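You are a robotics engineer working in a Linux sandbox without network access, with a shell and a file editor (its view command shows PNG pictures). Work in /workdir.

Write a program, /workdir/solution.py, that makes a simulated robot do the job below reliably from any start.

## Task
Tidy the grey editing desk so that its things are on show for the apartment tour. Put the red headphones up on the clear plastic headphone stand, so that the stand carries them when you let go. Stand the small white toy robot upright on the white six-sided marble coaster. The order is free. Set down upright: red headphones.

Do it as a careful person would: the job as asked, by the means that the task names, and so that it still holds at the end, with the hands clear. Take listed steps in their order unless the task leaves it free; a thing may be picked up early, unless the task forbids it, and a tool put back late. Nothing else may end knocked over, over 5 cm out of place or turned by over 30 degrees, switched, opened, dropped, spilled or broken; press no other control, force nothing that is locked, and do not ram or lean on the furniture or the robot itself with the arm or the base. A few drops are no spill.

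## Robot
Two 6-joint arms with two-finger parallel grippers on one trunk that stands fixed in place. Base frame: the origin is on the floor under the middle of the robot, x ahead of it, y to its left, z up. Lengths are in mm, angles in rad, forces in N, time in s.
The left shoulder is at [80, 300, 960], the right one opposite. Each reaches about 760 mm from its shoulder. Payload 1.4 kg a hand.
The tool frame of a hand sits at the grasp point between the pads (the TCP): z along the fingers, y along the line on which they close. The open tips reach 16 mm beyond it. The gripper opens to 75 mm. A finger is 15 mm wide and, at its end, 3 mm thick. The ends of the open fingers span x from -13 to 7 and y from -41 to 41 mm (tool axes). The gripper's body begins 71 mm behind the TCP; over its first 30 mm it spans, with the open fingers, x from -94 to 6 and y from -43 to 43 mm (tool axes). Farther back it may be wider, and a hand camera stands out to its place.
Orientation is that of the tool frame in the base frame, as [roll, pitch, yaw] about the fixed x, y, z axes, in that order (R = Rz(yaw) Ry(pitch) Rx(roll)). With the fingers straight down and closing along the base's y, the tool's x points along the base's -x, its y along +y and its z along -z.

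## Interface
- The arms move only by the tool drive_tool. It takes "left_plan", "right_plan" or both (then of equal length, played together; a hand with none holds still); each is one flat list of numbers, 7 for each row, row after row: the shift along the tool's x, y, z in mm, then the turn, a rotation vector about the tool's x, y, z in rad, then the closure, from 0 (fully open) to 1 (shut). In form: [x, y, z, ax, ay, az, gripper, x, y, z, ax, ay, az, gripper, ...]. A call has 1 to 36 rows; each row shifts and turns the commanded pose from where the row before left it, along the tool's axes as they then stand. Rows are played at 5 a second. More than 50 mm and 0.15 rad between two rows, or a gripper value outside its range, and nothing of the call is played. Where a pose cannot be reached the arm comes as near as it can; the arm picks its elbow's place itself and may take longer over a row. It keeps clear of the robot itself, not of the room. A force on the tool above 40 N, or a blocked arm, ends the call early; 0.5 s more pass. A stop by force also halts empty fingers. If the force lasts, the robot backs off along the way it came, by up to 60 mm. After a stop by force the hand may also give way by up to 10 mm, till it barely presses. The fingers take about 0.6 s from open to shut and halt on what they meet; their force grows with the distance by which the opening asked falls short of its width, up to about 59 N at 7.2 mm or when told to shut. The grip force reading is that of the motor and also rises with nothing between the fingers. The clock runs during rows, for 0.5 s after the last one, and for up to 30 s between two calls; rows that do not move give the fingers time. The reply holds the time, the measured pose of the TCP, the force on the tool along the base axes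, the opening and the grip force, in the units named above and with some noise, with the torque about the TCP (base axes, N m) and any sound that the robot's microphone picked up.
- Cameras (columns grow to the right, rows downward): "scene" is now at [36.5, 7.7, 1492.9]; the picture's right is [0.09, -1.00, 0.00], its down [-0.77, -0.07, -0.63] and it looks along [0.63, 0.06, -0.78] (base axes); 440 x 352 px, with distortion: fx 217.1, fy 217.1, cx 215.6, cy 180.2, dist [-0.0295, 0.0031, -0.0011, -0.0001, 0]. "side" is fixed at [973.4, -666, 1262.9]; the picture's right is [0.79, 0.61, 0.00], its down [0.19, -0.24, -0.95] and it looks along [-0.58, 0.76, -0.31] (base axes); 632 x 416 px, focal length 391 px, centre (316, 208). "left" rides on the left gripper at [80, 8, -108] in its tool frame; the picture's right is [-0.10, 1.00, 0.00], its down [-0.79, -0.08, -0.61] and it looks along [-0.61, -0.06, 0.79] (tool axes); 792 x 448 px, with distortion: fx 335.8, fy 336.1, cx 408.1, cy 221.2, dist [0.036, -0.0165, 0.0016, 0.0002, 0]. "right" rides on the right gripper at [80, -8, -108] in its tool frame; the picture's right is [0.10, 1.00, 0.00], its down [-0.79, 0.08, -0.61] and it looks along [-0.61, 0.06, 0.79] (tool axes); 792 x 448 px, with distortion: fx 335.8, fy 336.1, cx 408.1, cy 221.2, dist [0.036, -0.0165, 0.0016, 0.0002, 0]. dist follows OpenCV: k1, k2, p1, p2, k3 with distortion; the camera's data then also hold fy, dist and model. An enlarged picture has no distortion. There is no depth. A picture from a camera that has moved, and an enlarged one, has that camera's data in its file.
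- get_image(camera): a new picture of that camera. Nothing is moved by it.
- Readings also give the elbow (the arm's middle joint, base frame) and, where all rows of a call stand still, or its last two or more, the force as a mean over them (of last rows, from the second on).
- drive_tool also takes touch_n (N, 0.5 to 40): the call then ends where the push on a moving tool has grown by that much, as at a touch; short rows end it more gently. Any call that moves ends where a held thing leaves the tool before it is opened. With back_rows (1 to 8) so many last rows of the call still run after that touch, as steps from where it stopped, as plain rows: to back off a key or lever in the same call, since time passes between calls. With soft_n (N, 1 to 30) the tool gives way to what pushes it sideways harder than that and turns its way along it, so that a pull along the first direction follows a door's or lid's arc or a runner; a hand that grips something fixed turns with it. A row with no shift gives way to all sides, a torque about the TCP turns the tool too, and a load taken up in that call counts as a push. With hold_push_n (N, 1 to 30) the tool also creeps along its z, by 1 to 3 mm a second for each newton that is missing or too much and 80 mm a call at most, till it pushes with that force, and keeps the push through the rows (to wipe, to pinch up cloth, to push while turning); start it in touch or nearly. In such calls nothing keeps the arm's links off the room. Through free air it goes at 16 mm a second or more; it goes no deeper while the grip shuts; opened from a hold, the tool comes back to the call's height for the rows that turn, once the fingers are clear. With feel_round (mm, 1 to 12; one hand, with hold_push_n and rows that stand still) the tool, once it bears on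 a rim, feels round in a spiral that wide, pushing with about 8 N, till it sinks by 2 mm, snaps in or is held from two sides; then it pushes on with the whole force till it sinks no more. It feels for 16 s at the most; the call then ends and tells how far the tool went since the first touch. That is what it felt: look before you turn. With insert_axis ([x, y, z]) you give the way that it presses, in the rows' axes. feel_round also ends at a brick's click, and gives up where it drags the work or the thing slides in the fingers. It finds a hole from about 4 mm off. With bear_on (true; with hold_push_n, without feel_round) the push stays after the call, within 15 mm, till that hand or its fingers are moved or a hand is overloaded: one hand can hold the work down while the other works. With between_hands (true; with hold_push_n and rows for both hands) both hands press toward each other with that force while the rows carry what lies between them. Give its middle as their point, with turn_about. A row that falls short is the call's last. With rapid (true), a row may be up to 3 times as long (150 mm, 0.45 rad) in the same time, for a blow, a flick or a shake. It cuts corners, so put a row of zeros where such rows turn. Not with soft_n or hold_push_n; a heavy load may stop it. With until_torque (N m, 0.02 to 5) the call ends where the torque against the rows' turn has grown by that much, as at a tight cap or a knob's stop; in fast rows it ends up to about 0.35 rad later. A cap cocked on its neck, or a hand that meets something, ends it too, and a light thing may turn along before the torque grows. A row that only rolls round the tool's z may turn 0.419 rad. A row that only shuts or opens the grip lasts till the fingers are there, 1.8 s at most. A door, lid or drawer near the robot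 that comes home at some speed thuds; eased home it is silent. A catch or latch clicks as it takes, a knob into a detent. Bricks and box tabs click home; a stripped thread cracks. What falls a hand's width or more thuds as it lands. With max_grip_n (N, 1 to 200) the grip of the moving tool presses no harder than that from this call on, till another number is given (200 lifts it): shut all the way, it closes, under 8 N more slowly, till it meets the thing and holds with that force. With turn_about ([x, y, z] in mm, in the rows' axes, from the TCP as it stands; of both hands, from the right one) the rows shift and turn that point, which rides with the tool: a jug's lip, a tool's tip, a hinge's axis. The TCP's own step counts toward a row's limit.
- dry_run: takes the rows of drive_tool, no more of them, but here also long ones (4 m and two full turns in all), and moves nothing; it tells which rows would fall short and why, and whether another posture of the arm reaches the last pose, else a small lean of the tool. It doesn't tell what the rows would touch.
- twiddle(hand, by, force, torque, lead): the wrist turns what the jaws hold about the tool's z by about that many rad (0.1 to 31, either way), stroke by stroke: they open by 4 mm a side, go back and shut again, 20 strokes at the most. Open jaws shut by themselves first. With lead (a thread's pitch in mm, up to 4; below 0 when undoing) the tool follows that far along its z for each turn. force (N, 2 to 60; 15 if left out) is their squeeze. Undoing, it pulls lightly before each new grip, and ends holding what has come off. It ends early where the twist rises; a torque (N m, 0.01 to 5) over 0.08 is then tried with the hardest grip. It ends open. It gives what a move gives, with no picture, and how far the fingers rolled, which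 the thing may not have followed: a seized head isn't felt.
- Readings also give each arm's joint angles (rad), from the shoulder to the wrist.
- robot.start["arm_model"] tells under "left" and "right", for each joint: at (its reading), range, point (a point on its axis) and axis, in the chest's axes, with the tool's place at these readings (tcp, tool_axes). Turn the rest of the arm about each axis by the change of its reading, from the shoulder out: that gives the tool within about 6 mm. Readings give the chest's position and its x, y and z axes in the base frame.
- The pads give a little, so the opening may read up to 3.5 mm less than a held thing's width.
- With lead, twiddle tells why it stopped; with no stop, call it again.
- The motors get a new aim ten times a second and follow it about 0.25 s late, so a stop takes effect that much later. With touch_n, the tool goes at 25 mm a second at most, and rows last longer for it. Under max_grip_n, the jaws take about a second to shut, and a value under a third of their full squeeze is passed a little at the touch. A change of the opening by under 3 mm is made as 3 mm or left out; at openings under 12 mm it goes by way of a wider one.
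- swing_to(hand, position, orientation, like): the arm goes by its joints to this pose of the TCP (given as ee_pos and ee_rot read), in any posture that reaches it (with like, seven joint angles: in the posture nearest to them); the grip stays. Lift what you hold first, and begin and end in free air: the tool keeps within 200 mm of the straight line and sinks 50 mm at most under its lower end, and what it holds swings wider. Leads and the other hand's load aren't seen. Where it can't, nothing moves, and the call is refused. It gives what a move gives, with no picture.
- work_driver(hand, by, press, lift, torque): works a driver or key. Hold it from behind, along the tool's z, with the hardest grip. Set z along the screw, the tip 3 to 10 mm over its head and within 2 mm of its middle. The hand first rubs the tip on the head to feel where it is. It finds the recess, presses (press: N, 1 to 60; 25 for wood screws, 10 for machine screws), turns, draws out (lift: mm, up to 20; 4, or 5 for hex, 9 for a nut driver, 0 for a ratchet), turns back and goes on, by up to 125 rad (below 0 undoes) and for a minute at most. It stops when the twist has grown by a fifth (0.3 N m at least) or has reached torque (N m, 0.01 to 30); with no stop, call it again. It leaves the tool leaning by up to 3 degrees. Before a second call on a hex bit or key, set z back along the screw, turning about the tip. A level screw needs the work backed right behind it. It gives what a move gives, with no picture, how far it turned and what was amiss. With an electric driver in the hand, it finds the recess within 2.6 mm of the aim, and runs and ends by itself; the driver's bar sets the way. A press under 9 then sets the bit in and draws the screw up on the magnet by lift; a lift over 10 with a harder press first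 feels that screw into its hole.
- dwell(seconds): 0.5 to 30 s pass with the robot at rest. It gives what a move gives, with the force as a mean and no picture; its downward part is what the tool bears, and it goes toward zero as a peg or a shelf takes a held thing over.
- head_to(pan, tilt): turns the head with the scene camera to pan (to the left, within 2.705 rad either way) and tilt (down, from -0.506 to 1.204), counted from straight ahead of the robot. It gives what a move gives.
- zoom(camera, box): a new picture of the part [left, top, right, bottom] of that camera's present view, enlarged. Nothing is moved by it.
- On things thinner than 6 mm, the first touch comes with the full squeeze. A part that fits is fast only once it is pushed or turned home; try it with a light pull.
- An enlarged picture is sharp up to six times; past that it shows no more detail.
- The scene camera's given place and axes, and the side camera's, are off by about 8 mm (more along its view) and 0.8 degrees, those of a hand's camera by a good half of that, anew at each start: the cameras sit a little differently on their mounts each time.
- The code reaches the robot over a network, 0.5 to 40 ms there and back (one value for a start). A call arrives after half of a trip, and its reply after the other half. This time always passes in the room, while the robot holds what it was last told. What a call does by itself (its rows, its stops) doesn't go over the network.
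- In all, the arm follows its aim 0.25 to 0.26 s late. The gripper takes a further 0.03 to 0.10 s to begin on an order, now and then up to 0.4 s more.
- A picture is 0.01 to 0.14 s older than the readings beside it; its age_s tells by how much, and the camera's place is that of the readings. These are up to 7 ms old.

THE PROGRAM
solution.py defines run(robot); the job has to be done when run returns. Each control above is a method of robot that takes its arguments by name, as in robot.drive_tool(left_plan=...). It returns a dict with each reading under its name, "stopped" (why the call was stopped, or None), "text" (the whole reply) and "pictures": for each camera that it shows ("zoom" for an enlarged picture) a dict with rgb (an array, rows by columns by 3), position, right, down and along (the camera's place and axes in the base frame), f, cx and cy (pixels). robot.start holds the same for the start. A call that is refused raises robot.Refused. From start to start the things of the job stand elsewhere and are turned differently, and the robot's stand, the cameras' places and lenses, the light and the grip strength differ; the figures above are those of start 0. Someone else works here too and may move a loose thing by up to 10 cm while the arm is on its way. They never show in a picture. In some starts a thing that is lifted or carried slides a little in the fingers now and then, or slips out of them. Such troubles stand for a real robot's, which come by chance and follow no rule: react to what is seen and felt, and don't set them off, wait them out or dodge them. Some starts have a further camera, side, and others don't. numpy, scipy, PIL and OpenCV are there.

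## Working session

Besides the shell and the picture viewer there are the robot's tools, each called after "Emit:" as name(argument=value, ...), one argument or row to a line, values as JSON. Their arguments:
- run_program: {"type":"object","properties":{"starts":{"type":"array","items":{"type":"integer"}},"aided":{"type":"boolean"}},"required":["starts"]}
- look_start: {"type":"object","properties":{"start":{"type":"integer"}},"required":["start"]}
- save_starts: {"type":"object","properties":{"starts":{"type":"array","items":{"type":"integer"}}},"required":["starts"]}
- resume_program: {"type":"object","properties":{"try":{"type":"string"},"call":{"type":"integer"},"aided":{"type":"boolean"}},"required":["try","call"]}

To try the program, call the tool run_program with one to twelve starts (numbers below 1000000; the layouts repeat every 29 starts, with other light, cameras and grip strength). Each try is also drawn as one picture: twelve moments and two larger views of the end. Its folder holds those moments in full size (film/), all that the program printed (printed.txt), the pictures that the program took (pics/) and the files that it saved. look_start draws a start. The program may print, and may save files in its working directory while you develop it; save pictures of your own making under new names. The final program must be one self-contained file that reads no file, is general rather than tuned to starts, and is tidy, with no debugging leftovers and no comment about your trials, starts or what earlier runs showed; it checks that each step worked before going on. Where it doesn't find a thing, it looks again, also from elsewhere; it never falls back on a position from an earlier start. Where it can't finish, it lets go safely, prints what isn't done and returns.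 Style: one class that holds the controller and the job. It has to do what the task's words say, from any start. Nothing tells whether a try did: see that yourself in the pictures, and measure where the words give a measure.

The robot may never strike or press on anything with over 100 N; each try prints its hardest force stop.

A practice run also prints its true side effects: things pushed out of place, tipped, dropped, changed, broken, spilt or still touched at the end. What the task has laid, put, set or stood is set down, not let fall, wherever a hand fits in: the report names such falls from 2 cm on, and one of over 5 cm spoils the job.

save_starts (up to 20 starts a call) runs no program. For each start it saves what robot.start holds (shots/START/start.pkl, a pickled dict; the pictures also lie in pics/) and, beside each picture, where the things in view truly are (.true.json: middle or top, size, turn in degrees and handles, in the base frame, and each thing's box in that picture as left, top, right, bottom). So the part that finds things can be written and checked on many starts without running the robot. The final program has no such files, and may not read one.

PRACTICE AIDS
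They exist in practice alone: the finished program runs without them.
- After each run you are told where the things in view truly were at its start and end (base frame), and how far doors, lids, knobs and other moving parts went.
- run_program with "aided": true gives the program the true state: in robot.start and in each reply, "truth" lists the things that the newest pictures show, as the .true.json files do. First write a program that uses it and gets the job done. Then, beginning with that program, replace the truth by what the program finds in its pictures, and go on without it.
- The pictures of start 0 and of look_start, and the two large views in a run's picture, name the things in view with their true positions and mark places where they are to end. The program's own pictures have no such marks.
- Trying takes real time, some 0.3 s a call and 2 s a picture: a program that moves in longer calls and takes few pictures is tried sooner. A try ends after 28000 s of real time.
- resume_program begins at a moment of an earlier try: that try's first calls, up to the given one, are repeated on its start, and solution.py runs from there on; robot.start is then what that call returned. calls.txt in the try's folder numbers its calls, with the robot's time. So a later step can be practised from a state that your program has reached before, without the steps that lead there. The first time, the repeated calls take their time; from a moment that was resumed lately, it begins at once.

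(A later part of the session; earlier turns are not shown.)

```bash
cd /workdir && sed -n 1,420p src/e_controller.py
```

```text
# ---------------------------------------------------------------- the job
BASES = {"headphones": "stand", "toy": "coaster"}
SQUEEZE = {"headphones": 200, "toy": 30}
RELEASE_GAP = {"headphones": 56, "toy": OPEN}
HEAD_TURNS = [(-0.1, 0.85), (0.15, 0.8), (-0.3, 0.95)]
PARKS = {"left": pose((330, 330, 980), pointing(5, 60)), "right": pose((335, -295, 970), pointing(0, 60))}
LOOKOUTS = {"right": pose((560, -290, 1130), pointing(15, 80)), "left": pose((450, 130, 1060), pointing(-20, 75))}
HUNG = 25       # the middle of the hung headphones above that of the stand
STOOD = 53.5    # the middle of the standing toy above that of the coaster
LIFT = 28       # the height at which the band passes over the stand's plate
CROWN, SLOT = 95 * Z, -95 * Z    # on the headphones: under the band's top, and between the cups
FIRM, LOOSE = (20, 20, 2, 1.5, 1.5, 10), (15, 15, 10, 8, 8, 10)
FAINT, SEEN, PLAIN = 0.4, 0.55, 0.7    # shares of its edges by which a thing is likely, seen, beyond doubt


class DeskTidier:
    """Hangs the headphones on their stand and stands the toy on its coaster.

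    All poses are in the frame of the head camera, levelled by the furniture. A step that does not
    work out raises RuntimeError; the job then gets its hands clear, looks again and starts anew."""

    def __init__(self, robot):
        self.robot, self.reading = robot, robot.start
        chest = pose(robot.start["chest position"], np.array(robot.start["chest axes"]).T)
        self.arms = {hand: as_arm(robot.start["arm_model"][hand], chest, side) for hand, side in SIDES.items()}
        self.aim = {hand: self.read(hand) for hand in SIDES}
        self.closure = dict.fromkeys(SIDES, 0.0)
        self.lean = {hand: pose() for hand in SIDES}
        self.bias = np.zeros(3)
        self.mounts = {camera: (pose(), 0.0) for camera in ("scene", *SIDES)}
        self.scene = self.room = None
        self.things = {}
        self.hand = self.held = self.grip = None

    # ------------------------------------------------------------ readings

    def call(self, control, **arguments):
        try:
            reply = getattr(self.robot, control)(**arguments)
        except self.robot.Refused as refusal:
            raise RuntimeError(f"{control} was refused: {refusal}") from refusal
        if "left_ee_pos" in reply:
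            self.reading = reply
        return reply

    def read(self, hand):
        axes = Rotation.from_euler("xyz", self.reading[hand + "_ee_rot"]).as_matrix()
        return pose(self.reading[hand + "_ee_pos"], axes)

    def as_seen(self, hand, T):
        """A pose as the motors read it, put right by what the cameras have shown."""
        return shifted(T @ self.lean[hand], self.bias)

    def tool(self, hand):
        return self.as_seen(hand, self.read(hand))

    def as_read(self, hand, T):
        return shifted(T, -self.bias) @ inverse(self.lean[hand])

    def joints(self, hand):
        return np.array(self.reading[hand + "_joint angles"])[JOINTS]

    def gap(self, hand):
        return self.reading[hand + "_finger_gap"]

    def load(self):
        return self.tool(self.hand) @ self.grip

    def arm_parts(self, hand):
        return arm_shape(self.arms[hand], self.joints(hand), self.tool(hand), self.gap(hand))

    # ------------------------------------------------------------ moving

    def drive(self, hand, poses, relax=False, **options):
        """Plays one row for each pose. The command keeps the lead over the soft arm that it has now;
        with relax, that lead fades out."""
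        lead = difference(self.aim[hand], self.read(hand))
        aims = [self.aim[hand]] + [moved(self.as_read(hand, T), lead * (max(0, 0.75 - k / 4) if relax else 1))
                                   for k, T in enumerate(poses)]
        steps = [difference(inverse(A) @ B, pose()) for A, B in zip(aims, aims[1:])]
        for first in range(0, len(steps), 36):
            rows = [float(v) for step in steps[first:first + 36] for v in (*step, self.closure[hand])]
            reply = self.call("drive_tool", **{hand + "_plan": rows}, **options)
            short = reply["stopped"] or "out of reach" in reply["text"]
            self.aim[hand] = self.read(hand) if short else aims[first + len(rows) // 7]
            if self.held and (self.gap(self.hand) < 4 or "left the tool" in reply["text"]):
                name, self.held = self.held, None
                raise RuntimeError(f"the {name} slipped out of the fingers")
            if reply["stopped"]:
                raise RuntimeError(f"the {hand} arm was stopped: {reply['stopped']}")
            if short:
                return

    def pivot(self):
        return pose(self.grip[:3, 3]) if self.held else pose()

    def glide(self, hand, goal, speed=15, relax=False):
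        self.drive(hand, paced(path_through([self.tool(hand), goal], self.pivot()), speed), relax)

    def settle(self, hand, goal, tolerance, speed=15):
        """Goes straight to a pose and makes up for sag and friction. Gives the distance left."""
        for _ in range(4):
            self.glide(hand, goal, speed)
            left = np.linalg.norm(((self.tool(hand) - goal) @ self.pivot())[:3, 3])
            if left < tolerance:
                break
        return left

    def set_fingers(self, hand, closure, **options):
        self.closure[hand] = closure
        self.drive(hand, [self.tool(hand)] * 4, **options)

    def obstacles(self, hand, without=None):
        other = next(h for h in SIDES if h != hand)
        placed = [(SHAPES[name], T) for name, T in self.things.items() if name != without]
        return as_obstacles(placed + [(FURNITURE + FARTHER_FURNITURE, self.room),
                                      ([part(p, "plain") for p, in self.arm_parts(other)], pose())])

    def room_at(self, hand, T, obstacles):
        """How far the arm and its load keep from the obstacles; minus infinity if out of reach."""
        q = solve(self.arms[hand], self.as_read(hand, T), 0.02)
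        if q is None:
            return -np.inf
        balls = arm_balls(self.arms[hand], q, T, self.gap(hand))
        if self.held:
            balls = np.r_[balls, surface_balls(self.held, T @ self.grip)]
        return clearance(balls, obstacles)

    def detours(self, hand, start, goal):
        """Lists of poses from start to goal, the short ones that keep a load low over the desk first."""
        arm, chance, found = self.arms[hand], np.random.default_rng(0), []
        first, last = self.joints(hand), solve(arm, self.as_read(hand, goal), 0)
        for k in range(400):
            size, vias = 10 + k / 3, []
            for share in ((0.5,), (0.3, 0.7))[k % 2]:
                T = between(start, goal, share, self.pivot())
                if k % 4 > 1 and last is not None:
                    T = self.as_seen(hand, forward(arm, first + share * (last - first))[0])
                vias.append(moved(T, chance.normal(0, 1, 6) * size / (1, 1, 1, 350, 350, 350)))
            _, depth, height = apply(inverse(self.room), [(T @ self.pivot())[:3, 3] for T in vias]).T
            risk = height.max() / 2 + 2 * max(0, DESK_FRONT + 90 - depth.min())
            found.append((milestones([start, *vias, goal])[-1] + bool(self.held) * risk, [start, *vias, goal]))
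        return [poses for _, poses in sorted(found, key=lambda entry: entry[0])]

    def route(self, hand, goal):
        """A free path to a pose. It may begin and end near things, as long as it draws away."""
        start, obstacles = self.tool(hand), self.obstacles(hand)
        first, last = (self.room_at(hand, T, obstacles) - 3 for T in (start, goal))

        def is_free(poses, margin):
            if any(self.room_at(hand, T, obstacles) < min(margin, first, last) for T in poses[1:-1]):
                return False
            path = path_through(poses, self.pivot())
            along = milestones(path)
            needed = np.minimum(max(first, -10) + 0.2 * along, last + 0.2 * (along[-1] - along))
            return all(self.room_at(hand, path[k], obstacles) > min(margin, needed[k])
                       for k in sorted(range(1, len(path)), key=lambda k: k % 4))

        if is_free([start, goal], 25):
            return path_through([start, goal], self.pivot())
        for margin, poses in itertools.product((25, 12), self.detours(hand, start, goal)):
            if is_free(poses, margin):
                return path_through(poses, self.pivot())
        raise RuntimeError(f"the {hand} arm finds no free way")

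    def travel(self, hand, goal):
        self.drive(hand, paced(self.route(hand, goal), 32), relax=True)
        if apart(self.tool(hand), goal) > 45:
            raise RuntimeError(f"the {hand} arm did not arrive")

    # ------------------------------------------------------------ looking

    def scene_view(self, points=None):
        """A view from the head without the arms, enlarged round these points if any are given."""
        if points is None:
            picture = self.call("get_image", camera="scene")["pictures"]["scene"]
        else:
            pixels, size = project(self.scene, pose(), points), np.array(self.scene["open"].shape[::-1])
            half = np.clip(np.ptp(pixels, axis=0) / 2 + 8, size / 12, size / 2)
            middle = np.clip((pixels.min(0) + pixels.max(0)) / 2, half, size - half)
            box = [int(v) for v in (*(middle - half), *(middle + half))]
            picture = self.call("zoom", camera="scene", box=box)["pictures"]["zoom"]
        view = as_view(picture)
        view["camera"] = view["camera"] @ self.mounts["scene"][0]
        for hand in SIDES:
            view = covered(view, self.arm_parts(hand), pose(), view["f"] / 80)
        return view

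    def close_view(self, *placed):
        return self.scene_view(np.concatenate([apply(T, p[0]) for name, T in placed for p in SHAPES[name]]))

    def hand_view(self, hand):
        """A view from a hand. The open fingers in it show how the camera sits on its mount."""
        view = as_view(self.call("get_image", camera=hand)["pictures"][hand])
        given = inverse(self.read(hand)) @ view["camera"]
        if self.gap(hand) > OPEN - 5:
            upper = dict(view, camera=given, open=view["open"] * (np.arange(len(view["open"])) < 320)[:, None])
            guesses = [(pose(z * Z), lattice(X, Y, 12, 1.5)) for z in (-6, -2, 2, 6)]
            fingers, score = search(fingers_shape(self.gap(hand)), upper, guesses, (4, 4, 4, 0.5, 0.5, 0.5), 3)
            if score > max(0.5, self.mounts[hand][1]):
                self.mounts[hand] = inverse(given) @ inverse(fingers) @ given, score
        view["camera"] = self.tool(hand) @ given @ self.mounts[hand][0]
        return covered(view, self.arm_parts(hand), pose(), 5)

    def find_room(self):
        """Finds the desk and the monitor on it, and levels the head camera by them."""
        guesses = [(pose(axes=turn(Z, a)), lattice(X, Y, 180, 8)) for a in np.arange(-63, -26, 1.5)]
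        for pan, nod in HEAD_TURNS:
            self.call("head_to", pan=pan, tilt=nod)
            view = self.scene_view()
            found, score = search(FURNITURE, view, guesses, (30, 30, 12, 1, 1, 3), 1, 4, 500)
            if score > 0.5:
                self.room = pose((*found[:2, 3], 0), turn(Z, heading(found[:3, 0])))
                self.scene = dict(view, camera=self.room @ inverse(found) @ view["camera"])
                self.mounts["scene"] = inverse(view["camera"]) @ self.scene["camera"], score
                return
        raise RuntimeError("the desk can't be made out")

    def grounded(self, name, points):
        """These points, put down on what lies under them."""
        x, y, _ = apply(inverse(self.room), points).T
        level = np.where((y > RISER_FRONT) & (x < RISER_END), RISER, DESK)
        level[np.hypot(x - FOOT_MIDDLE[0], y - FOOT_MIDDLE[1]) < FOOT_RADIUS] = FOOT
        if name == "toy" and "coaster" in self.things:
            level[np.linalg.norm(points[:, :2] - self.things["coaster"][:2, 3], axis=1) < 52] = DESK + 11
        return np.c_[points[:, :2], level]

    def rested(self, name, T):
        """The resting pose that is close to this pose, or None."""
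        for axes, height, _ in RESTS[name]:
            up, place = T[:3, :3] @ axes[2], self.grounded(name, T[None, :3, 3])[0] + height * Z
            if up[2] > math.cos(math.radians(9)) and abs(place[2] - T[2, 3]) < 22:
                return pose(place, Rotation.from_rotvec(np.cross(up, Z)).as_matrix() @ T[:3, :3])
        return None

    def without_others(self, view, name, near):
        """The view with what stands in front of a place left out."""
        placed = {**self.things, **({self.held: self.load()} if self.held else {})}
        eye = view["camera"][:3, 3]
        for other in set(BASES) & set(placed) - {name}:
            if np.linalg.norm(placed[other][:3, 3] - eye) < np.linalg.norm(near - eye) + 60:
                view = covered(view, SHAPES[other], placed[other], view["f"] / 250)
        return view

    def seek(self, name, view, patches):
        """Looks for a thing over some patches of spots, first in the likeliest ways to lie."""
        def guesses(rests):
            return [(pose(height * Z, turn(Z, yaw) @ axes), spots)
                    for axes, height, yaws in rests for yaw in yaws for spots in patches]

        rests = RESTS[name]
        rounds = [(guesses(rests[:1]), FIRM), (guesses(rests[1:]), FIRM)]
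        if name == "headphones" and "stand" in self.things:
            hook = self.things["stand"][:3, 3] + HUNG * Z
            rounds.append(([(pose(hook, turn(Z, heading(hook) + yaw)), lattice(X, Y, 24, 4))
                            for yaw in range(0, 181, 6)], LOOSE))
        if name in BASES:
            rounds.append((guesses(rests[:1] + LEANS.get(name, [])), LOOSE))
        best = None, 0.0
        for tried, spread in rounds:
            T, score = search(SHAPES[name], view, tried, spread, count=70)
            if score > best[1] + 0.04 * (spread is LOOSE):
                best = T, score
            if best[1] > PLAIN:
                break
        return best

    def confirm(self, name, near, view=None):
        """Looks closely for a thing near a pose, and notes where it is if it's there."""
        view = self.without_others(view or self.close_view((name, near)), name, near[:3, 3])
        rested = self.rested(name, near)
        T, score = fit(SHAPES[name], *((near, view, LOOSE) if rested is None else (rested, view, FIRM)))
        if score < PLAIN or name == "toy":
            other = self.seek(name, view, [self.grounded(name, near[:3, 3] + lattice(X, Y, 24, 3))])
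            if other[1] > score + 0.02:
                T, score = other
        if score > SEEN:
            self.things[name] = T
        return score > SEEN

    def outlooks(self):
        """Views of the desk: all of it, its parts, and then from the hands."""
        for xs in ((100, DESK_END), (-60, 300), (200, 550), (450, DESK_END)):
            yield self.scene_view(apply(self.room, span(xs, (DESK_FRONT, 640), (DESK, RISER + 60))))
        for hand in () if self.held else LOOKOUTS:
            self.travel(hand, self.as_seen(hand, LOOKOUTS[hand]))
            view = self.hand_view(hand)
            self.clear_hands()
            yield view

    def locate(self, name):
        """Finds a thing where it was last seen, or else anywhere on the desk."""
        if name in self.things and self.confirm(name, self.things[name]):
            return
        self.things.pop(name, None)
        grid = np.mgrid[-60:DESK_END:5, DESK_FRONT:700:5, 0:1].reshape(3, -1).T
        spots = self.grounded(name, apply(self.room, grid))
        for view in self.outlooks():
            shown = spots[in_sight(view, project(view, pose(), spots + 30 * Z))]
            T, score = self.seek(name, view, np.array_split(shown, 3))
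            if score > FAINT and self.confirm(name, T):
                return
            if score > PLAIN:
                self.things[name] = T
                return
        raise RuntimeError(f"the {name} can't be found")

    def sight(self, hand, name, doubt, trust):
        """Sees a thing from a hand, up to doubt (mm) from its known place. What it is off by goes to
        put the hand's pose right if it is less than trust. Tells whether that was so."""
        view, known = self.hand_view(hand), self.things[name]
        faces = (known, known @ pose(axes=turn(Z, 180))) if name == "toy" else (known,)
        guesses = [(shifted(turned(face, Z, yaw, known[:3, 3]), z * Z), lattice(X, Y, doubt, 3))
                   for face in faces for yaw in (-14, -7, 0, 7, 14) for z in (-doubt / 3, 0, doubt / 3)]
        T, score = search(SHAPES[name], view, guesses, (15, 15, 15, 4, 4, 6), 3, 8)
        if score < FAINT + 0.05:
            raise RuntimeError(f"the {name} is not where it was seen")
        in_hand, rested = inverse(self.tool(hand)) @ T, self.rested(name, T)
        stayed = np.linalg.norm((T - known)[:2, 3]) < trust
        if rested is not None:
            lean = self.lean[hand] @ pose(axes=(in_hand @ inverse(rested) @ self.tool(hand))[:3, :3].T)
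            if Rotation.from_matrix(lean[:3, :3]).magnitude() < 0.12:
                self.lean[hand] = lean
            off = (*known[:2, 3], rested[2, 3]) - (self.tool(hand) @ in_hand)[:3, 3]
            self.bias += off * (stayed, stayed, 1)
        self.things[name] = self.tool(hand) @ in_hand
        return stayed

    def check_grip(self, view):
        """Measures how the held thing sits in the fingers: it may have slid or turned in them."""
        tool, load = self.tool(self.hand), self.load()
        if self.held == "toy":
            view, factor, shifts = self.hand_view(self.hand), 4, lattice(tool[:3, 0], tool[:3, 2], 26, 2)
        else:
            factor, shifts = 2, lattice(*view["camera"][:3, :2].T, 32, 4)
        guesses = [(turned(load, tool[:3, 1], angle, tool[:3, 3]), shifts) for angle in range(-48, 49, 6)]
        T, score = search(SHAPES[self.held], view, guesses, (6, 6, 6, 4, 4, 4), factor, 4)
        if score < FAINT:
            raise RuntimeError(f"the {self.held} can't be made out in the hand")
        self.grip = inverse(tool) @ T

    def watch(self):
        """Looks again at the held thing and at its base. Gives how far either has shifted."""
        base = BASES[self.held]
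        grip, stood = self.grip, self.things[base]
        view = self.close_view((base, stood), *[(self.held, self.load())] * (self.held == "headphones"))
        self.check_grip(view)
        if not self.confirm(base, stood, view):
            view = self.without_others(view, base, stood[:3, 3])
            edges = project(view, stood, outline(SHAPES[base], stood, view, 100)[0])
            if in_sight(view, edges).mean() > 0.45:
                self.locate(base)
        return max(apart(grip, self.grip) / 2, np.linalg.norm((self.things[base] - stood)[:3, 3]))

    # ------------------------------------------------------------ planning

    def reaches(self, hand, T):
        return solve(self.arms[hand], self.as_read(hand, T), 0.07) is not None

    def effort(self, hand, poses, gaps, obstacles):
        """The cost of having the hand at these poses; infinite if one is out of reach or too tight."""
        if not all(self.reaches(hand, T) for T in poses):
            return np.inf
        arm, cost = self.arms[hand], 0
        for T, gap in zip(poses, gaps):
            q = solve(arm, self.as_read(hand, T), 0)
            balls = arm_balls(arm, q, T, gap)
            free = min(clearance(balls[:6], obstacles) + 6, clearance(balls[6:], obstacles))
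            if free < 6:
                return np.inf
            cost = max(cost, strain(arm, self.as_read(hand, T), q) + 5 * max(0, 1 - free / 25) ** 2)
        return cost

    def approach(self, hand, G):
        """The poses that lead to a grasp. The far ones lean toward the arm if it can't reach them."""
        left = turn(Z, heading(G[:3, 3] - self.arms[hand]["points"][0]))[:, 1]
        poses = []
        for place, leans in (((30, 0, -130), (0, 10, 20, 30)), ((0, 0, -70), (0, 8, 16)), ((0, 0, -38), (0,))):
            tried = [turned(G @ pose(place), left, -lean, G[:3, 3]) for lean in leans]
            poses.append(next((T for T in tried if self.reaches(hand, T)), tried[0]))
        return poses + [G]

    def takings(self, T, ways, obstacles):
        """Those ways (cost, hand, grasp, opening) by which a thing at T can be taken, best first."""
        found = []
        for cost, hand, grasp, opening in ways:
            if self.reaches(hand, T @ grasp):
                poses = self.approach(hand, T @ grasp) + [shifted(T @ grasp, 30 * Z)]
                cost += self.effort(hand, poses, [OPEN] * 4 + [opening], obstacles[hand])
                found.append((cost, hand, grasp, opening))
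        return sorted((way for way in found if way[0] < np.inf), key=lambda way: way[0])

    def hover(self, name, goal):
        """Where the held thing waits before it is hung or stood at its goal."""
        if name == "headphones" and tilt(goal) < 45:
            return shifted(goal, LIFT * Z + 105 * goal[:3, 1])
        return shifted(goal, 40 * Z)

    def ends(self, name, hand, grip):
        """The poses, with their costs, in which a thing may end on its base."""
        middle = self.things[BASES[name]][:3, 3]
        if name == "headphones":
            best = heading(middle - self.scene["camera"][:3, 3]) + 90 - 15 * SIDES[hand]
            return [((yaw / 12) ** 2, pose(middle + HUNG * Z, turn(Z, best + yaw))) for yaw in range(-36, 37, 6)]
        inward = turn(Z, heading(self.arms[hand]["points"][0] - middle))
        insets = [(0, 0, 0), (8, 0, 0), (16, 0, 0), (8, 14, 0), (8, -14, 0)] @ inward.T
        return [(np.linalg.norm(inset) / 10 + abs(tip),
                 pose(middle + STOOD * Z + inset, turn(Z, yaw) @ turn(grip[1, :3], tip)))
                for yaw in range(0, 360, 10) for inset in insets for tip in (0, -5, 5)]

    def best_end(self, name, hand, grip, opening, ends, obstacles):
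        """The least cost and the pose among these ends for a thing that is held like this."""
        best, grasp = (np.inf, None), inverse(grip)
        for cost, goal in sorted(ends, key=lambda end: end[0]):
            if cost < best[0] and self.reaches(hand, goal @ grasp):
                hover, G = self.hover(name, goal), goal @ grasp
                cost += self.effort(hand, [hover @ grasp, shifted(G, LIFT * Z), G, G @ pose(-75 * Z)],
                                    [opening] * 2 + [RELEASE_GAP[name]] * 2, obstacles)
                if cost < best[0] and clearance(surface_balls(name, hover), obstacles) > 12:
                    best = cost, goal
```

```bash
cd /workdir && sed -n 421,900p src/e_controller.py
```

```text
        return best

    def stopovers(self, name, near):
        """Poses, with their costs, in which a thing can rest on a free part of the desk."""
        others = as_obstacles([(FURNITURE[1:], self.room)]
                              + [(SHAPES[other], T) for other, T in self.things.items() if other != name])
        found = []
        for spot in apply(self.room, span(range(120, 700, 50), ((DESK_FRONT + RISER_FRONT) / 2,), (DESK,))):
            for number, (axes, height, _) in enumerate(RESTS[name]):
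                for yaw in range(0, 360, 30):
                    stop = pose(spot + height * Z, turn(Z, yaw) @ axes)
                    free = clearance(surface_balls(name, stop), others)
                    if free > 15:
                        found.append((np.linalg.norm(spot - near) / 100 + 3 * (number > 0) + 100 / free, stop))
        return sorted(found, key=lambda entry: entry[0])

    def finishing_ways(self, name, ways, obstacles):
        """These ways to hold a thing, with the cost of bringing it onto its base added."""
        for cost, hand, grasp, opening in ways:
            grip = inverse(grasp)
            cost += self.best_end(name, hand, grip, opening, self.ends(name, hand, grip), obstacles[hand])[0]
            if cost < np.inf:
                yield cost, hand, grasp, opening

    def plan(self, name):
        """The hand, grasp and opening to take a thing with, and a stopover if one grasp won't do."""
        obstacles = {hand: self.obstacles(hand, name) for hand in SIDES}
        ways = [(cost, hand, grasp, opening) for cost, grasp, opening in GRASPS[name] for hand in SIDES]
        takings = self.takings(self.things[name], ways, obstacles)
        plans = [(*way, None) for way in itertools.islice(self.finishing_ways(name, takings, obstacles), 8)]
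        if takings and all(plan[0] > 8 for plan in plans):
            finishers = list(self.finishing_ways(name, ways, obstacles))
            for cost, stop in self.stopovers(name, self.things[name][:3, 3]):
                first = self.takings(stop, takings, obstacles)
                second = first and self.takings(stop, finishers, obstacles)
                if second:
                    plans.append((cost + first[0][0] + second[0][0], *first[0][1:], stop))
                if len(plans) > 20:
                    break
        if not plans:
            raise RuntimeError(f"no hand can take the {name} to the {BASES[name]}")
        return min(plans, key=lambda plan: plan[0])[1:]

    # ------------------------------------------------------------ handling

    def pick(self, name, hand, grasp):
        """Closes in on a thing in stages, with a look before each, and grips it."""
        self.hand, was = hand, self.things[name]
        self.travel(hand, self.approach(hand, was @ grasp)[0])
        still, score = fit(SHAPES[name], was, self.close_view((name, was)), FIRM)
        unmoved = score > FAINT and np.linalg.norm((still - was)[:3, 3]) < 8
        for stage, doubt, trust, tolerance in ((1, 42, 45 if unmoved else 20, 8), (2, 15, 15, 4), (3, 12, 10, 2.5)):
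            meant = self.things[name] @ grasp
            stayed = self.sight(hand, name, doubt, trust)
            _, grasp, opening = min(GRASPS[name], key=lambda way: apart(self.things[name] @ way[1], meant))
            poses = self.approach(hand, self.things[name] @ grasp)
            if not stayed and (stage == 3 or self.effort(hand, poses, [OPEN] * 4, self.obstacles(hand, name)) > 20):
                raise RuntimeError(f"the {name} has been moved")
            left = self.settle(hand, poses[stage], tolerance)
        if left > 7:
            raise RuntimeError(f"the hand does not get to the {name}")
        self.set_fingers(hand, 1.0, max_grip_n=SQUEEZE[name])
        if abs(self.gap(hand) - opening) > 10:
            raise RuntimeError(f"the fingers missed the {name}")
        self.held, self.grip = name, inverse(self.tool(hand)) @ self.things.pop(name)

    def draw_clear(self):
        """Lifts the held thing off what it is on, or takes it back from the stand."""
        hand, load = self.hand, self.load()
        if self.held == "headphones" and tilt(load) < 45 and "stand" in self.things:
            hook = self.things["stand"][:3, 3] + HUNG * Z
            if np.linalg.norm((load[:3, 3] - hook)[:2]) < 70:
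                self.settle(hand, shifted(self.tool(hand), (hook[2] + LIFT - load[2, 3]) * Z), 5, 8)
                self.glide(hand, shifted(self.tool(hand), 100 * load[:3, 1] * (1, 1, 0)), 10)
        elif self.room_at(hand, self.tool(hand), self.obstacles(hand)) < 15:
            back = -10 * self.tool(hand)[:3, 2] * (1, 1, 0)
            self.settle(hand, shifted(self.tool(hand), 30 * Z + back), 10, 12)

    def carry(self, ends, look):
        """Takes the held thing to the best of some ends, looking on the way. Gives that end."""
        hand = self.hand
        look()
        for _ in range(6):
            _, goal = self.best_end(self.held, hand, self.grip, self.gap(hand), ends(), self.obstacles(hand))
            if goal is None:
                raise RuntimeError(f"the {self.held} can't be put there as it is held")
            path = self.route(hand, self.hover(self.held, goal) @ inverse(self.grip))
            for leg in np.array_split(path[1:], len(path) // 10 + 1):
                self.drive(hand, paced([self.tool(hand), *leg], 28))
                if look() > 15:
                    break
            else:
                return goal
        raise RuntimeError(f"the {self.held} or the place for it keeps shifting")

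    def lower(self, height):
        """Lowers the held thing till it is carried, which should be at about this height. Friction may
        also halt the arm for a step or two, so a halt higher up has to last longer to count."""
        heights = [self.load()[2, 3]]
        for _ in range(int((heights[0] - height) / 6) + 9):
            self.glide(self.hand, shifted(self.tool(self.hand), -6 * Z), 9)
            heights.append(self.load()[2, 3])
            over = heights[-1] - height
            steps = 2 if over < 7 else 5
            if len(heights) > steps and heights[-1 - steps] - heights[-1] < 2 * steps:
                if over < 20:
                    return
                break
            if over < -22:
                break
        raise RuntimeError(f"the {self.held} did not come to rest where it should")

    def let_go(self):
        hand, name = self.hand, self.held
        self.things[name], self.held = self.load(), None
        self.set_fingers(hand, 1 - RELEASE_GAP[name] / OPEN)
        self.glide(hand, shifted(self.tool(hand) @ pose(-75 * Z), 15 * (name == "toy") * Z), relax=True)
        self.closure[hand] = 0.0

    def hang(self, goal):
        """Slides the slot between the cups over the stand's post and lowers the band on its plate."""
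        for back in (70, 45, 25, 12, 3):
            for _ in range(7):
                hung = pose(self.things["stand"][:3, 3] + HUNG * Z, goal[:3, :3])
                self.glide(self.hand, hung @ pose((0, back, LIFT)) @ inverse(self.grip), 12)
                self.watch()
                hung = pose(self.things["stand"][:3, 3] + HUNG * Z, goal[:3, :3])
                if np.linalg.norm((hung - goal)[:2, 3]) > 20:
                    raise RuntimeError("the stand has moved")
                slot, crown = apply(inverse(hung) @ self.load(), [SLOT, CROWN])
                if abs(slot[0]) < (3 if 10 < back < 50 else 6) and np.abs(crown - CROWN - (0, back, LIFT)).max() < 8:
                    break
            else:
                raise RuntimeError("the headphones don't line up with the stand")
        self.lower(hung[2, 3])
        self.watch()
        if not self.is_on_base("headphones", self.load()):
            raise RuntimeError("the band does not lie on the stand")

    def set_down(self, goal, look):
        for _ in range(4):
            self.settle(self.hand, shifted(goal, 14 * Z) @ inverse(self.grip), 5, 12)
            if look() < 6:
                break
        self.lower(goal[2, 3])

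    def deliver(self):
        """Puts the held thing on its base, and lets go once it is seen to be there."""
        name = self.held
        self.draw_clear()
        if BASES[name] not in self.things:
            self.locate(BASES[name])
        goal = self.carry(lambda: self.ends(name, self.hand, self.grip), self.watch)
        if name == "headphones":
            self.hang(goal)
        else:
            self.set_down(goal, self.watch)
            self.watch()
            if not self.is_on_base(name, self.load()):
                raise RuntimeError("the toy does not stand on the coaster")
        self.let_go()

    def put_aside(self, stop=None):
        """Sets the held thing down on the desk: at this stopover if it can, else where it is free."""
        def ends():
            return [(0, stop)] * (stop is not None) + [
                (cost + 20, T) for cost, T in self.stopovers(self.held, self.load()[:3, 3])]

        def look():
            grip = self.grip
            with contextlib.suppress(RuntimeError):
                self.check_grip(self.close_view((self.held, self.load())))
            return apart(grip, self.grip) / 2

        self.draw_clear()
        self.set_down(self.carry(ends, look), look)
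        self.let_go()

    def clear_hands(self):
        """Backs the empty hands off whatever they are at and parks them, open, out of the view."""
        for hand in SIDES:
            park = self.as_seen(hand, PARKS[hand])
            if apart(self.tool(hand), park) < 45:
                continue
            if self.room is None:
                self.drive(hand, paced(path_through(
                    [self.tool(hand), shifted(self.tool(hand), 50 * Z), park], pose()), 30))
            else:
                if self.closure[hand] and self.gap(hand) > 12:
                    self.set_fingers(hand, 0.0)
                if self.closure[hand] or self.room_at(hand, self.tool(hand), self.obstacles(hand)) < 12:
                    self.glide(hand, shifted(self.tool(hand) @ pose(-60 * Z), 15 * Z), relax=True)
                self.closure[hand] = 0.0
                self.travel(hand, park)

    # ------------------------------------------------------------ the whole job

    def is_on_base(self, name, T):
        middle = self.things[BASES[name]][:3, 3]
        if name == "headphones":
            off = apply(T, CROWN) - (middle + HUNG * Z + CROWN)
            return tilt(T) < 20 and np.linalg.norm(off[:2]) < 22 and -15 < off[2] < 20
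        off = T[:3, 3] - (middle + STOOD * Z)
        return tilt(T) < 12 and np.linalg.norm(off[:2]) < 27 and abs(off[2]) < 20

    def survey(self, name):
        """With the hands clear, finds a thing and its base, and what else may be in the way."""
        self.clear_hands()
        if self.room is None:
            self.find_room()
        for other in ("stand", "coaster", *BASES):
            try:
                self.locate(other)
            except RuntimeError:
                if other in (name, BASES[name]):
                    raise

    def see_to(self, name, attempts):
        """Works on one thing till it is seen on its base with the hands clear. Tells if it is."""
        setbacks = 0
        for attempt in range(attempts + 1):
            try:
                if self.held and (setbacks > 1 or self.held != name or attempt == attempts):
                    self.put_aside()
                if not self.held:
                    setbacks = 0
                    self.survey(name)
                    if self.is_on_base(name, self.things[name]):
                        return True
                    if attempt == attempts:
                        break
                    hand, grasp, _, stop = self.plan(name)
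                    self.pick(name, hand, grasp)
                    if stop is not None:
                        self.put_aside(stop)
                        continue
                self.deliver()
            except RuntimeError as setback:
                print(f"Setback: {setback}.")
                setbacks += 1
        return False

    def give_up(self):
        """Sets down what is still held on whatever lies under it, and gets the hands clear."""
        with contextlib.suppress(RuntimeError):
            if self.held:
                load = self.load()
                lowest = surface_balls(self.held, load)[:, 2].min()
                self.lower(load[2, 3] - lowest + self.grounded(self.held, load[None, :3, 3])[0, 2])
        with contextlib.suppress(RuntimeError):
            if self.held:
                self.let_go()
            self.clear_hands()

    def work(self):
        for _ in range(3):
            done = {name: self.see_to(name, 6) for name in BASES}
            if all(done.values()) and all(n in self.things and self.is_on_base(n, self.things[n]) for n in BASES):
                break
        self.give_up()
        for name, base in BASES.items():
            print(f"{'Done' if done[name] else 'Not done'}: the {name} on the {base}.")


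def run(robot):
    DeskTidier(robot).work()
```

```bash
cd /workdir && cat src/c_vision.py
```

```text
# ---------------------------------------------------------------- seeing
# How each look stands out from what lies beside it, in (brightness, redness, blueness):
# the weights of a step of known sign and those of a step of either sign. Where two looks
# meet, the later one in this table decides.
LOOKS = {
    "plain": ((0, 0, 0), (1, 2, 0)),
    "white": ((0, 0, 0), (1, 1, 0)),
    "band": ((-0.2, 1, 0), (0.8, 1.5, 0)),
    "shell": ((0, 2, 0), (0.5, 0, 0)),
    "clear": ((0.3, 4, 0), (0.6, 0, 0)),
    "bright": ((1, 0, 0), (0, 0, 0)),
    "black": ((-1, 0, 0), (0, 0, 0)),
    "slate": ((-0.6, -2, 0), (0.3, 0, 0)),
    "cushion": ((0, 1.5, 0), (0, 0, 0)),
    "recess": ((0, 0, 0), (1, 0, 0)),
}
SIGNED, EITHER = np.array(list(LOOKS.values()), np.float32).transpose(1, 0, 2)
RANK = {look: rank for rank, look in enumerate(LOOKS)}
CONTRAST = 0.08


def as_view(picture):
    """A picture without distortion, in brightness and colour channels, with its camera."""
    rgb, f = picture["rgb"], picture["f"]
    centre = np.array([picture["cx"], picture["cy"]]) - 0.5
    if picture.get("dist") is not None:
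        lens = np.array([[f, 0, centre[0]], [0, picture.get("fy", f), centre[1]], [0, 0, 1]])
        ideal = np.array([[f, 0, centre[0]], [0, f, centre[1]], [0, 0, 1]])
        maps = cv2.initUndistortRectifyMap(lens, np.array(picture["dist"], float), None, ideal,
                                           rgb.shape[1::-1], cv2.CV_32FC1)
        rgb = cv2.remap(rgb, *maps, cv2.INTER_LINEAR, borderMode=cv2.BORDER_REPLICATE)
    r, g, b = cv2.split(np.log(cv2.GaussianBlur(rgb.astype(np.float32), (0, 0), 0.7) + 25))
    axes = np.array([picture[k] for k in ("right", "down", "along")], float).T
    return {"image": cv2.merge([(r + g + b) / 3, r - g, b - g]), "f": f, "centre": centre,
            "camera": pose(picture["position"], Rotation.from_matrix(axes).as_matrix()),
            "open": np.ones(rgb.shape[:2], np.uint8)}


def project(view, T, points):
    q = apply(inverse(view["camera"]) @ T, points)
    return view["centre"] + view["f"] * q[..., :2] / np.maximum(q[..., 2:], 1.0)


def covered(view, shape, T, margin):
    """The view with what this shape may hide left out; the margin is in pixels."""
    mask = view["open"].copy()
    for points, *_ in shape:
        if apply(inverse(view["camera"]) @ T, points)[:, 2].min() > 5:
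            hull = cv2.convexHull(project(view, T, points).round().astype(np.int32))
            cv2.fillConvexPoly(mask, hull, 0)
            cv2.polylines(mask, [hull], True, 0, int(2 * margin + 1))
    return dict(view, open=mask)


def in_sight(view, pixels):
    u, v = np.moveaxis(pixels.round().astype(int), -1, 0)
    rows, columns = view["open"].shape
    inside = (u > 2) & (v > 2) & (u < columns - 3) & (v < rows - 3)
    return inside & (view["open"][v.clip(0, rows - 1), u.clip(0, columns - 1)] > 0)


def first_met(shape, T, view, pixels, boxes):
    """For each pixel the number of the part that its ray meets first, or -1."""
    camera = inverse(T) @ view["camera"]
    rays = np.c_[(pixels - view["centre"]) / view["f"], np.ones(len(pixels))] @ camera[:3, :3].T
    depth, met = np.full(len(rays), np.inf), np.full(len(rays), -1)
    for number, ((_, planes, *_), (low, high)) in enumerate(zip(shape, boxes)):
        near = np.flatnonzero(((pixels >= low) & (pixels <= high)).all(1))
        slope = rays[near] @ planes[:, :3].T + 1e-12
        reach = -(planes[:, :3] @ camera[:3, 3] + planes[:, 3]) / slope
        enter = np.where(slope < 0, reach, 0).max(1)
        hit = (enter < np.where(slope > 0, reach, np.inf).min(1)) & (enter < depth[near])
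        depth[near[hit]], met[near[hit]] = enter[hit], number
    return met


def outline(shape, T, view, count):
    """About so many points on the edges that a shape shows: their places on it, their
    normals in the picture and the ranks of the looks that tell them."""
    sides, boxes = [], []
    for number, (points, *_) in enumerate(shape):
        pixels = project(view, T, points)
        boxes.append((pixels.min(0), pixels.max(0)))
        a = cv2.convexHull(pixels.astype(np.float32), returnPoints=False)[:, 0]
        b = np.roll(a, -1)
        sides.append(np.c_[points[a], points[b], pixels[b] - pixels[a], np.full(len(a), number)])
    sides = np.concatenate(sides)
    length = np.linalg.norm(sides[:, 6:8], axis=1) + 1e-9
    ends = np.cumsum(length)
    along = (np.arange(2 * count) + 0.5) * ends[-1] / (2 * count)
    side = np.searchsorted(ends, along)
    share = ((ends[side] - along) / length[side])[:, None]
    places = share * sides[side, :3] + (1 - share) * sides[side, 3:6]
    normals = sides[side][:, [7, 6]] * (1, -1) / length[side, None]
    pixels = project(view, T, places)
    probes = np.r_[pixels - 0.3 * normals, pixels + 1.5 * normals]
    inner, outer = first_met(shape, T, view, probes, boxes).reshape(2, -1)
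    groups = np.array([p[3] for p in shape] + [None], object)
    ranks = np.array([RANK[p[2]] for p in shape] + [-1])
    shown = (inner == sides[side, 8]) & (groups[inner] != groups[outer])
    normals[ranks[outer] > ranks[inner]] *= -1
    return places[shown], normals[shown], np.maximum(ranks[inner], ranks[outer])[shown]


def strength(step, signed, either):
    return np.maximum(0, (step * signed).sum(-1) + np.sqrt(((step * either) ** 2).sum(-1)))


def edges_across(view, pixels, normals, ranks, reach):
    """The edges met along each normal: how far out they lie and how sure they are."""
    out = np.arange(-reach - 2, reach + 3)
    line = pixels[:, None] + out[:, None] * normals[:, None]
    beside = (normals[:, ::-1] * (1, -1))[:, None]
    profile = sum(cv2.remap(view["image"], (line + k * beside).astype(np.float32), None,
                            cv2.INTER_LINEAR, borderMode=cv2.BORDER_REPLICATE)
                  for k in (-2.4, -1.2, 0, 1.2, 2.4)) / 5
    step = strength(profile[:, :-2] - profile[:, 2:], SIGNED[ranks, None], EITHER[ranks, None])
    before, peak, after = step[:, :-2], step[:, 1:-1], step[:, 2:]
    is_peak = (peak > before) & (peak >= after) & in_sight(view, line[:, 2:-2])
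    fine = 0.5 * (after - before) / np.maximum(2 * peak - before - after, 1e-6)
    sure = peak ** 2 / (peak ** 2 + CONTRAST ** 2) * np.sqrt(peak / (peak.max(1)[:, None] + 1e-6))
    return out[2:-2] + fine * is_peak, sure * is_peak


def leverage(view, T, places, normals):
    """How many pixels each edge point moves along its normal for a small move of the shape."""
    q = apply(inverse(view["camera"]) @ T, places)
    way = np.c_[normals, -(normals * q[:, :2]).sum(1) / q[:, 2]] * view["f"] / q[:, 2:]
    way = way @ view["camera"][:3, :3].T
    return np.c_[way, np.cross(places @ T[:3, :3].T, way)]


def fit(shape, start, view, spread, reach=10, expected=None, count=300):
    """Moves a shape till its edges lie on those of the picture. The spread (x, y, z in mm, then
    degrees about them) tells how far it may be from the expected pose. Gives the pose and the
    share of its edges that are borne out."""
    T, expected = start, start if expected is None else expected
    stiffness = np.diag(1 / np.r_[spread[:3], np.radians(spread[3:])] ** 2)
    for width in [reach * 0.65 ** k for k in range(12) if reach * 0.65 ** k > 2.2] + [2.0, 2.0]:
        places, normals, ranks = outline(shape, T, view, count)
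        pixels = project(view, T, places)
        seen = in_sight(view, pixels)
        if seen.sum() < 15:
            return T, 0.0
        out, sure = edges_across(view, pixels[seen], normals[seen], ranks[seen], int(1.5 * width + 1))
        lever = leverage(view, T, places[seen], normals[seen])
        step, blur = np.zeros(6), 0.6 * width
        for _ in range(5):
            match = sure * np.exp(-0.5 * ((out - (lever @ step)[:, None]) / blur) ** 2)
            total = match.sum(1) + 1e-9
            weight = total / (total + 0.3) / blur ** 2 * 100 / len(places)
            step = np.linalg.solve((lever.T * weight) @ lever + stiffness,
                                   lever.T @ (weight * (match * out).sum(1) / total)
                                   + stiffness @ difference(expected, T))
        T = moved(T, step)
    return T, float(match.max(1).sum() / (seen.sum() + 0.15 * (~seen).sum() + 5))


def reduced(view, factor):
    size = dict(dsize=None, fx=1 / factor, fy=1 / factor)
    return dict(view, image=cv2.resize(view["image"], interpolation=cv2.INTER_AREA, **size),
                open=cv2.resize(view["open"], interpolation=cv2.INTER_NEAREST, **size),
                f=view["f"] / factor, centre=(view["centre"] + 0.5) / factor - 0.5)


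def edge_maps(view, rank):
    """For 16 directions of the normal, how sure each pixel is to lie near such an edge."""
    across, down = (cv2.Sobel(view["image"], cv2.CV_32F, *d) / -4 for d in ((1, 0), (0, 1)))
    ways = ring(0, X[:2], Y[:2]).astype(np.float32)
    step = np.array([strength(c * across + s * down, SIGNED[rank], EITHER[rank]) for c, s in ways])
    sure = step ** 2 / (step ** 2 + 2 * CONTRAST ** 2) * (step > 0.9 * step.max(0))
    near = (cv2.GaussianBlur(cv2.dilate(m, np.ones((3, 3))), (0, 0), 0.8) for m in sure)
    return np.array([np.pad(np.where(view["open"], m - 0.6 * cv2.blur(m, (15, 15)), 0.1), 1)
                     for m in near])


def search(shape, view, guesses, spread, factor=2, tries=6, count=100):
    """Tries each guess, a pose with an array of shifts, then fits the most promising ones.
    Gives the best pose and the share of its edges that are borne out."""
    small, maps, found = reduced(view, factor), {}, []
    to_camera, (rows, columns) = inverse(view["camera"]), small["open"].shape
    left, top = (small["centre"] + 1.5).astype(np.float32)
    for T, shifts in guesses:
        if not len(shifts):
            continue
        places, normals, ranks = outline(shape, shifted(T, shifts.mean(0)), small, count)
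        ways = np.round(np.arctan2(normals[:, 1], normals[:, 0]) * 8 / np.pi).astype(int) % 16
        x, y, z = (apply(to_camera @ T, places).astype(np.float32).T[:, :, None]
                   + (shifts @ to_camera[:3, :3].T).astype(np.float32).T[:, None])
        scale = np.float32(small["f"]) / np.maximum(z, 1)
        u = np.clip(x * scale + left, 0, columns + 1).astype(np.int32)
        v = np.clip(y * scale + top, 0, rows + 1).astype(np.int32)
        cells = (ways[:, None] * (rows + 2) + v) * (columns + 2) + u
        score = np.zeros(len(shifts))
        for rank in np.unique(ranks):
            if rank not in maps:
                maps[rank] = edge_maps(small, rank)
            score += maps[rank].take(cells[ranks == rank]).sum(0) / len(ranks)
        found.append((score.max(), shifted(T, shifts[score.argmax()])))
    found.sort(key=lambda entry: -entry[0])
    fits = [fit(shape, T, view, spread, 3.5 * factor, count=3 * count) for _, T in found[:tries]]
    return max(fits, key=lambda entry: entry[1], default=(None, 0.0))


def lattice(a, b, radius, step):
    """Shifts over a disc that is spanned by the directions a and b."""
    i, j = np.mgrid[-radius:radius + 1e-6:step, -radius:radius + 1e-6:step].reshape(2, -1, 1)
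    return (i * a + j * b)[np.hypot(i, j)[:, 0] <= radius + 0.3 * step]
```

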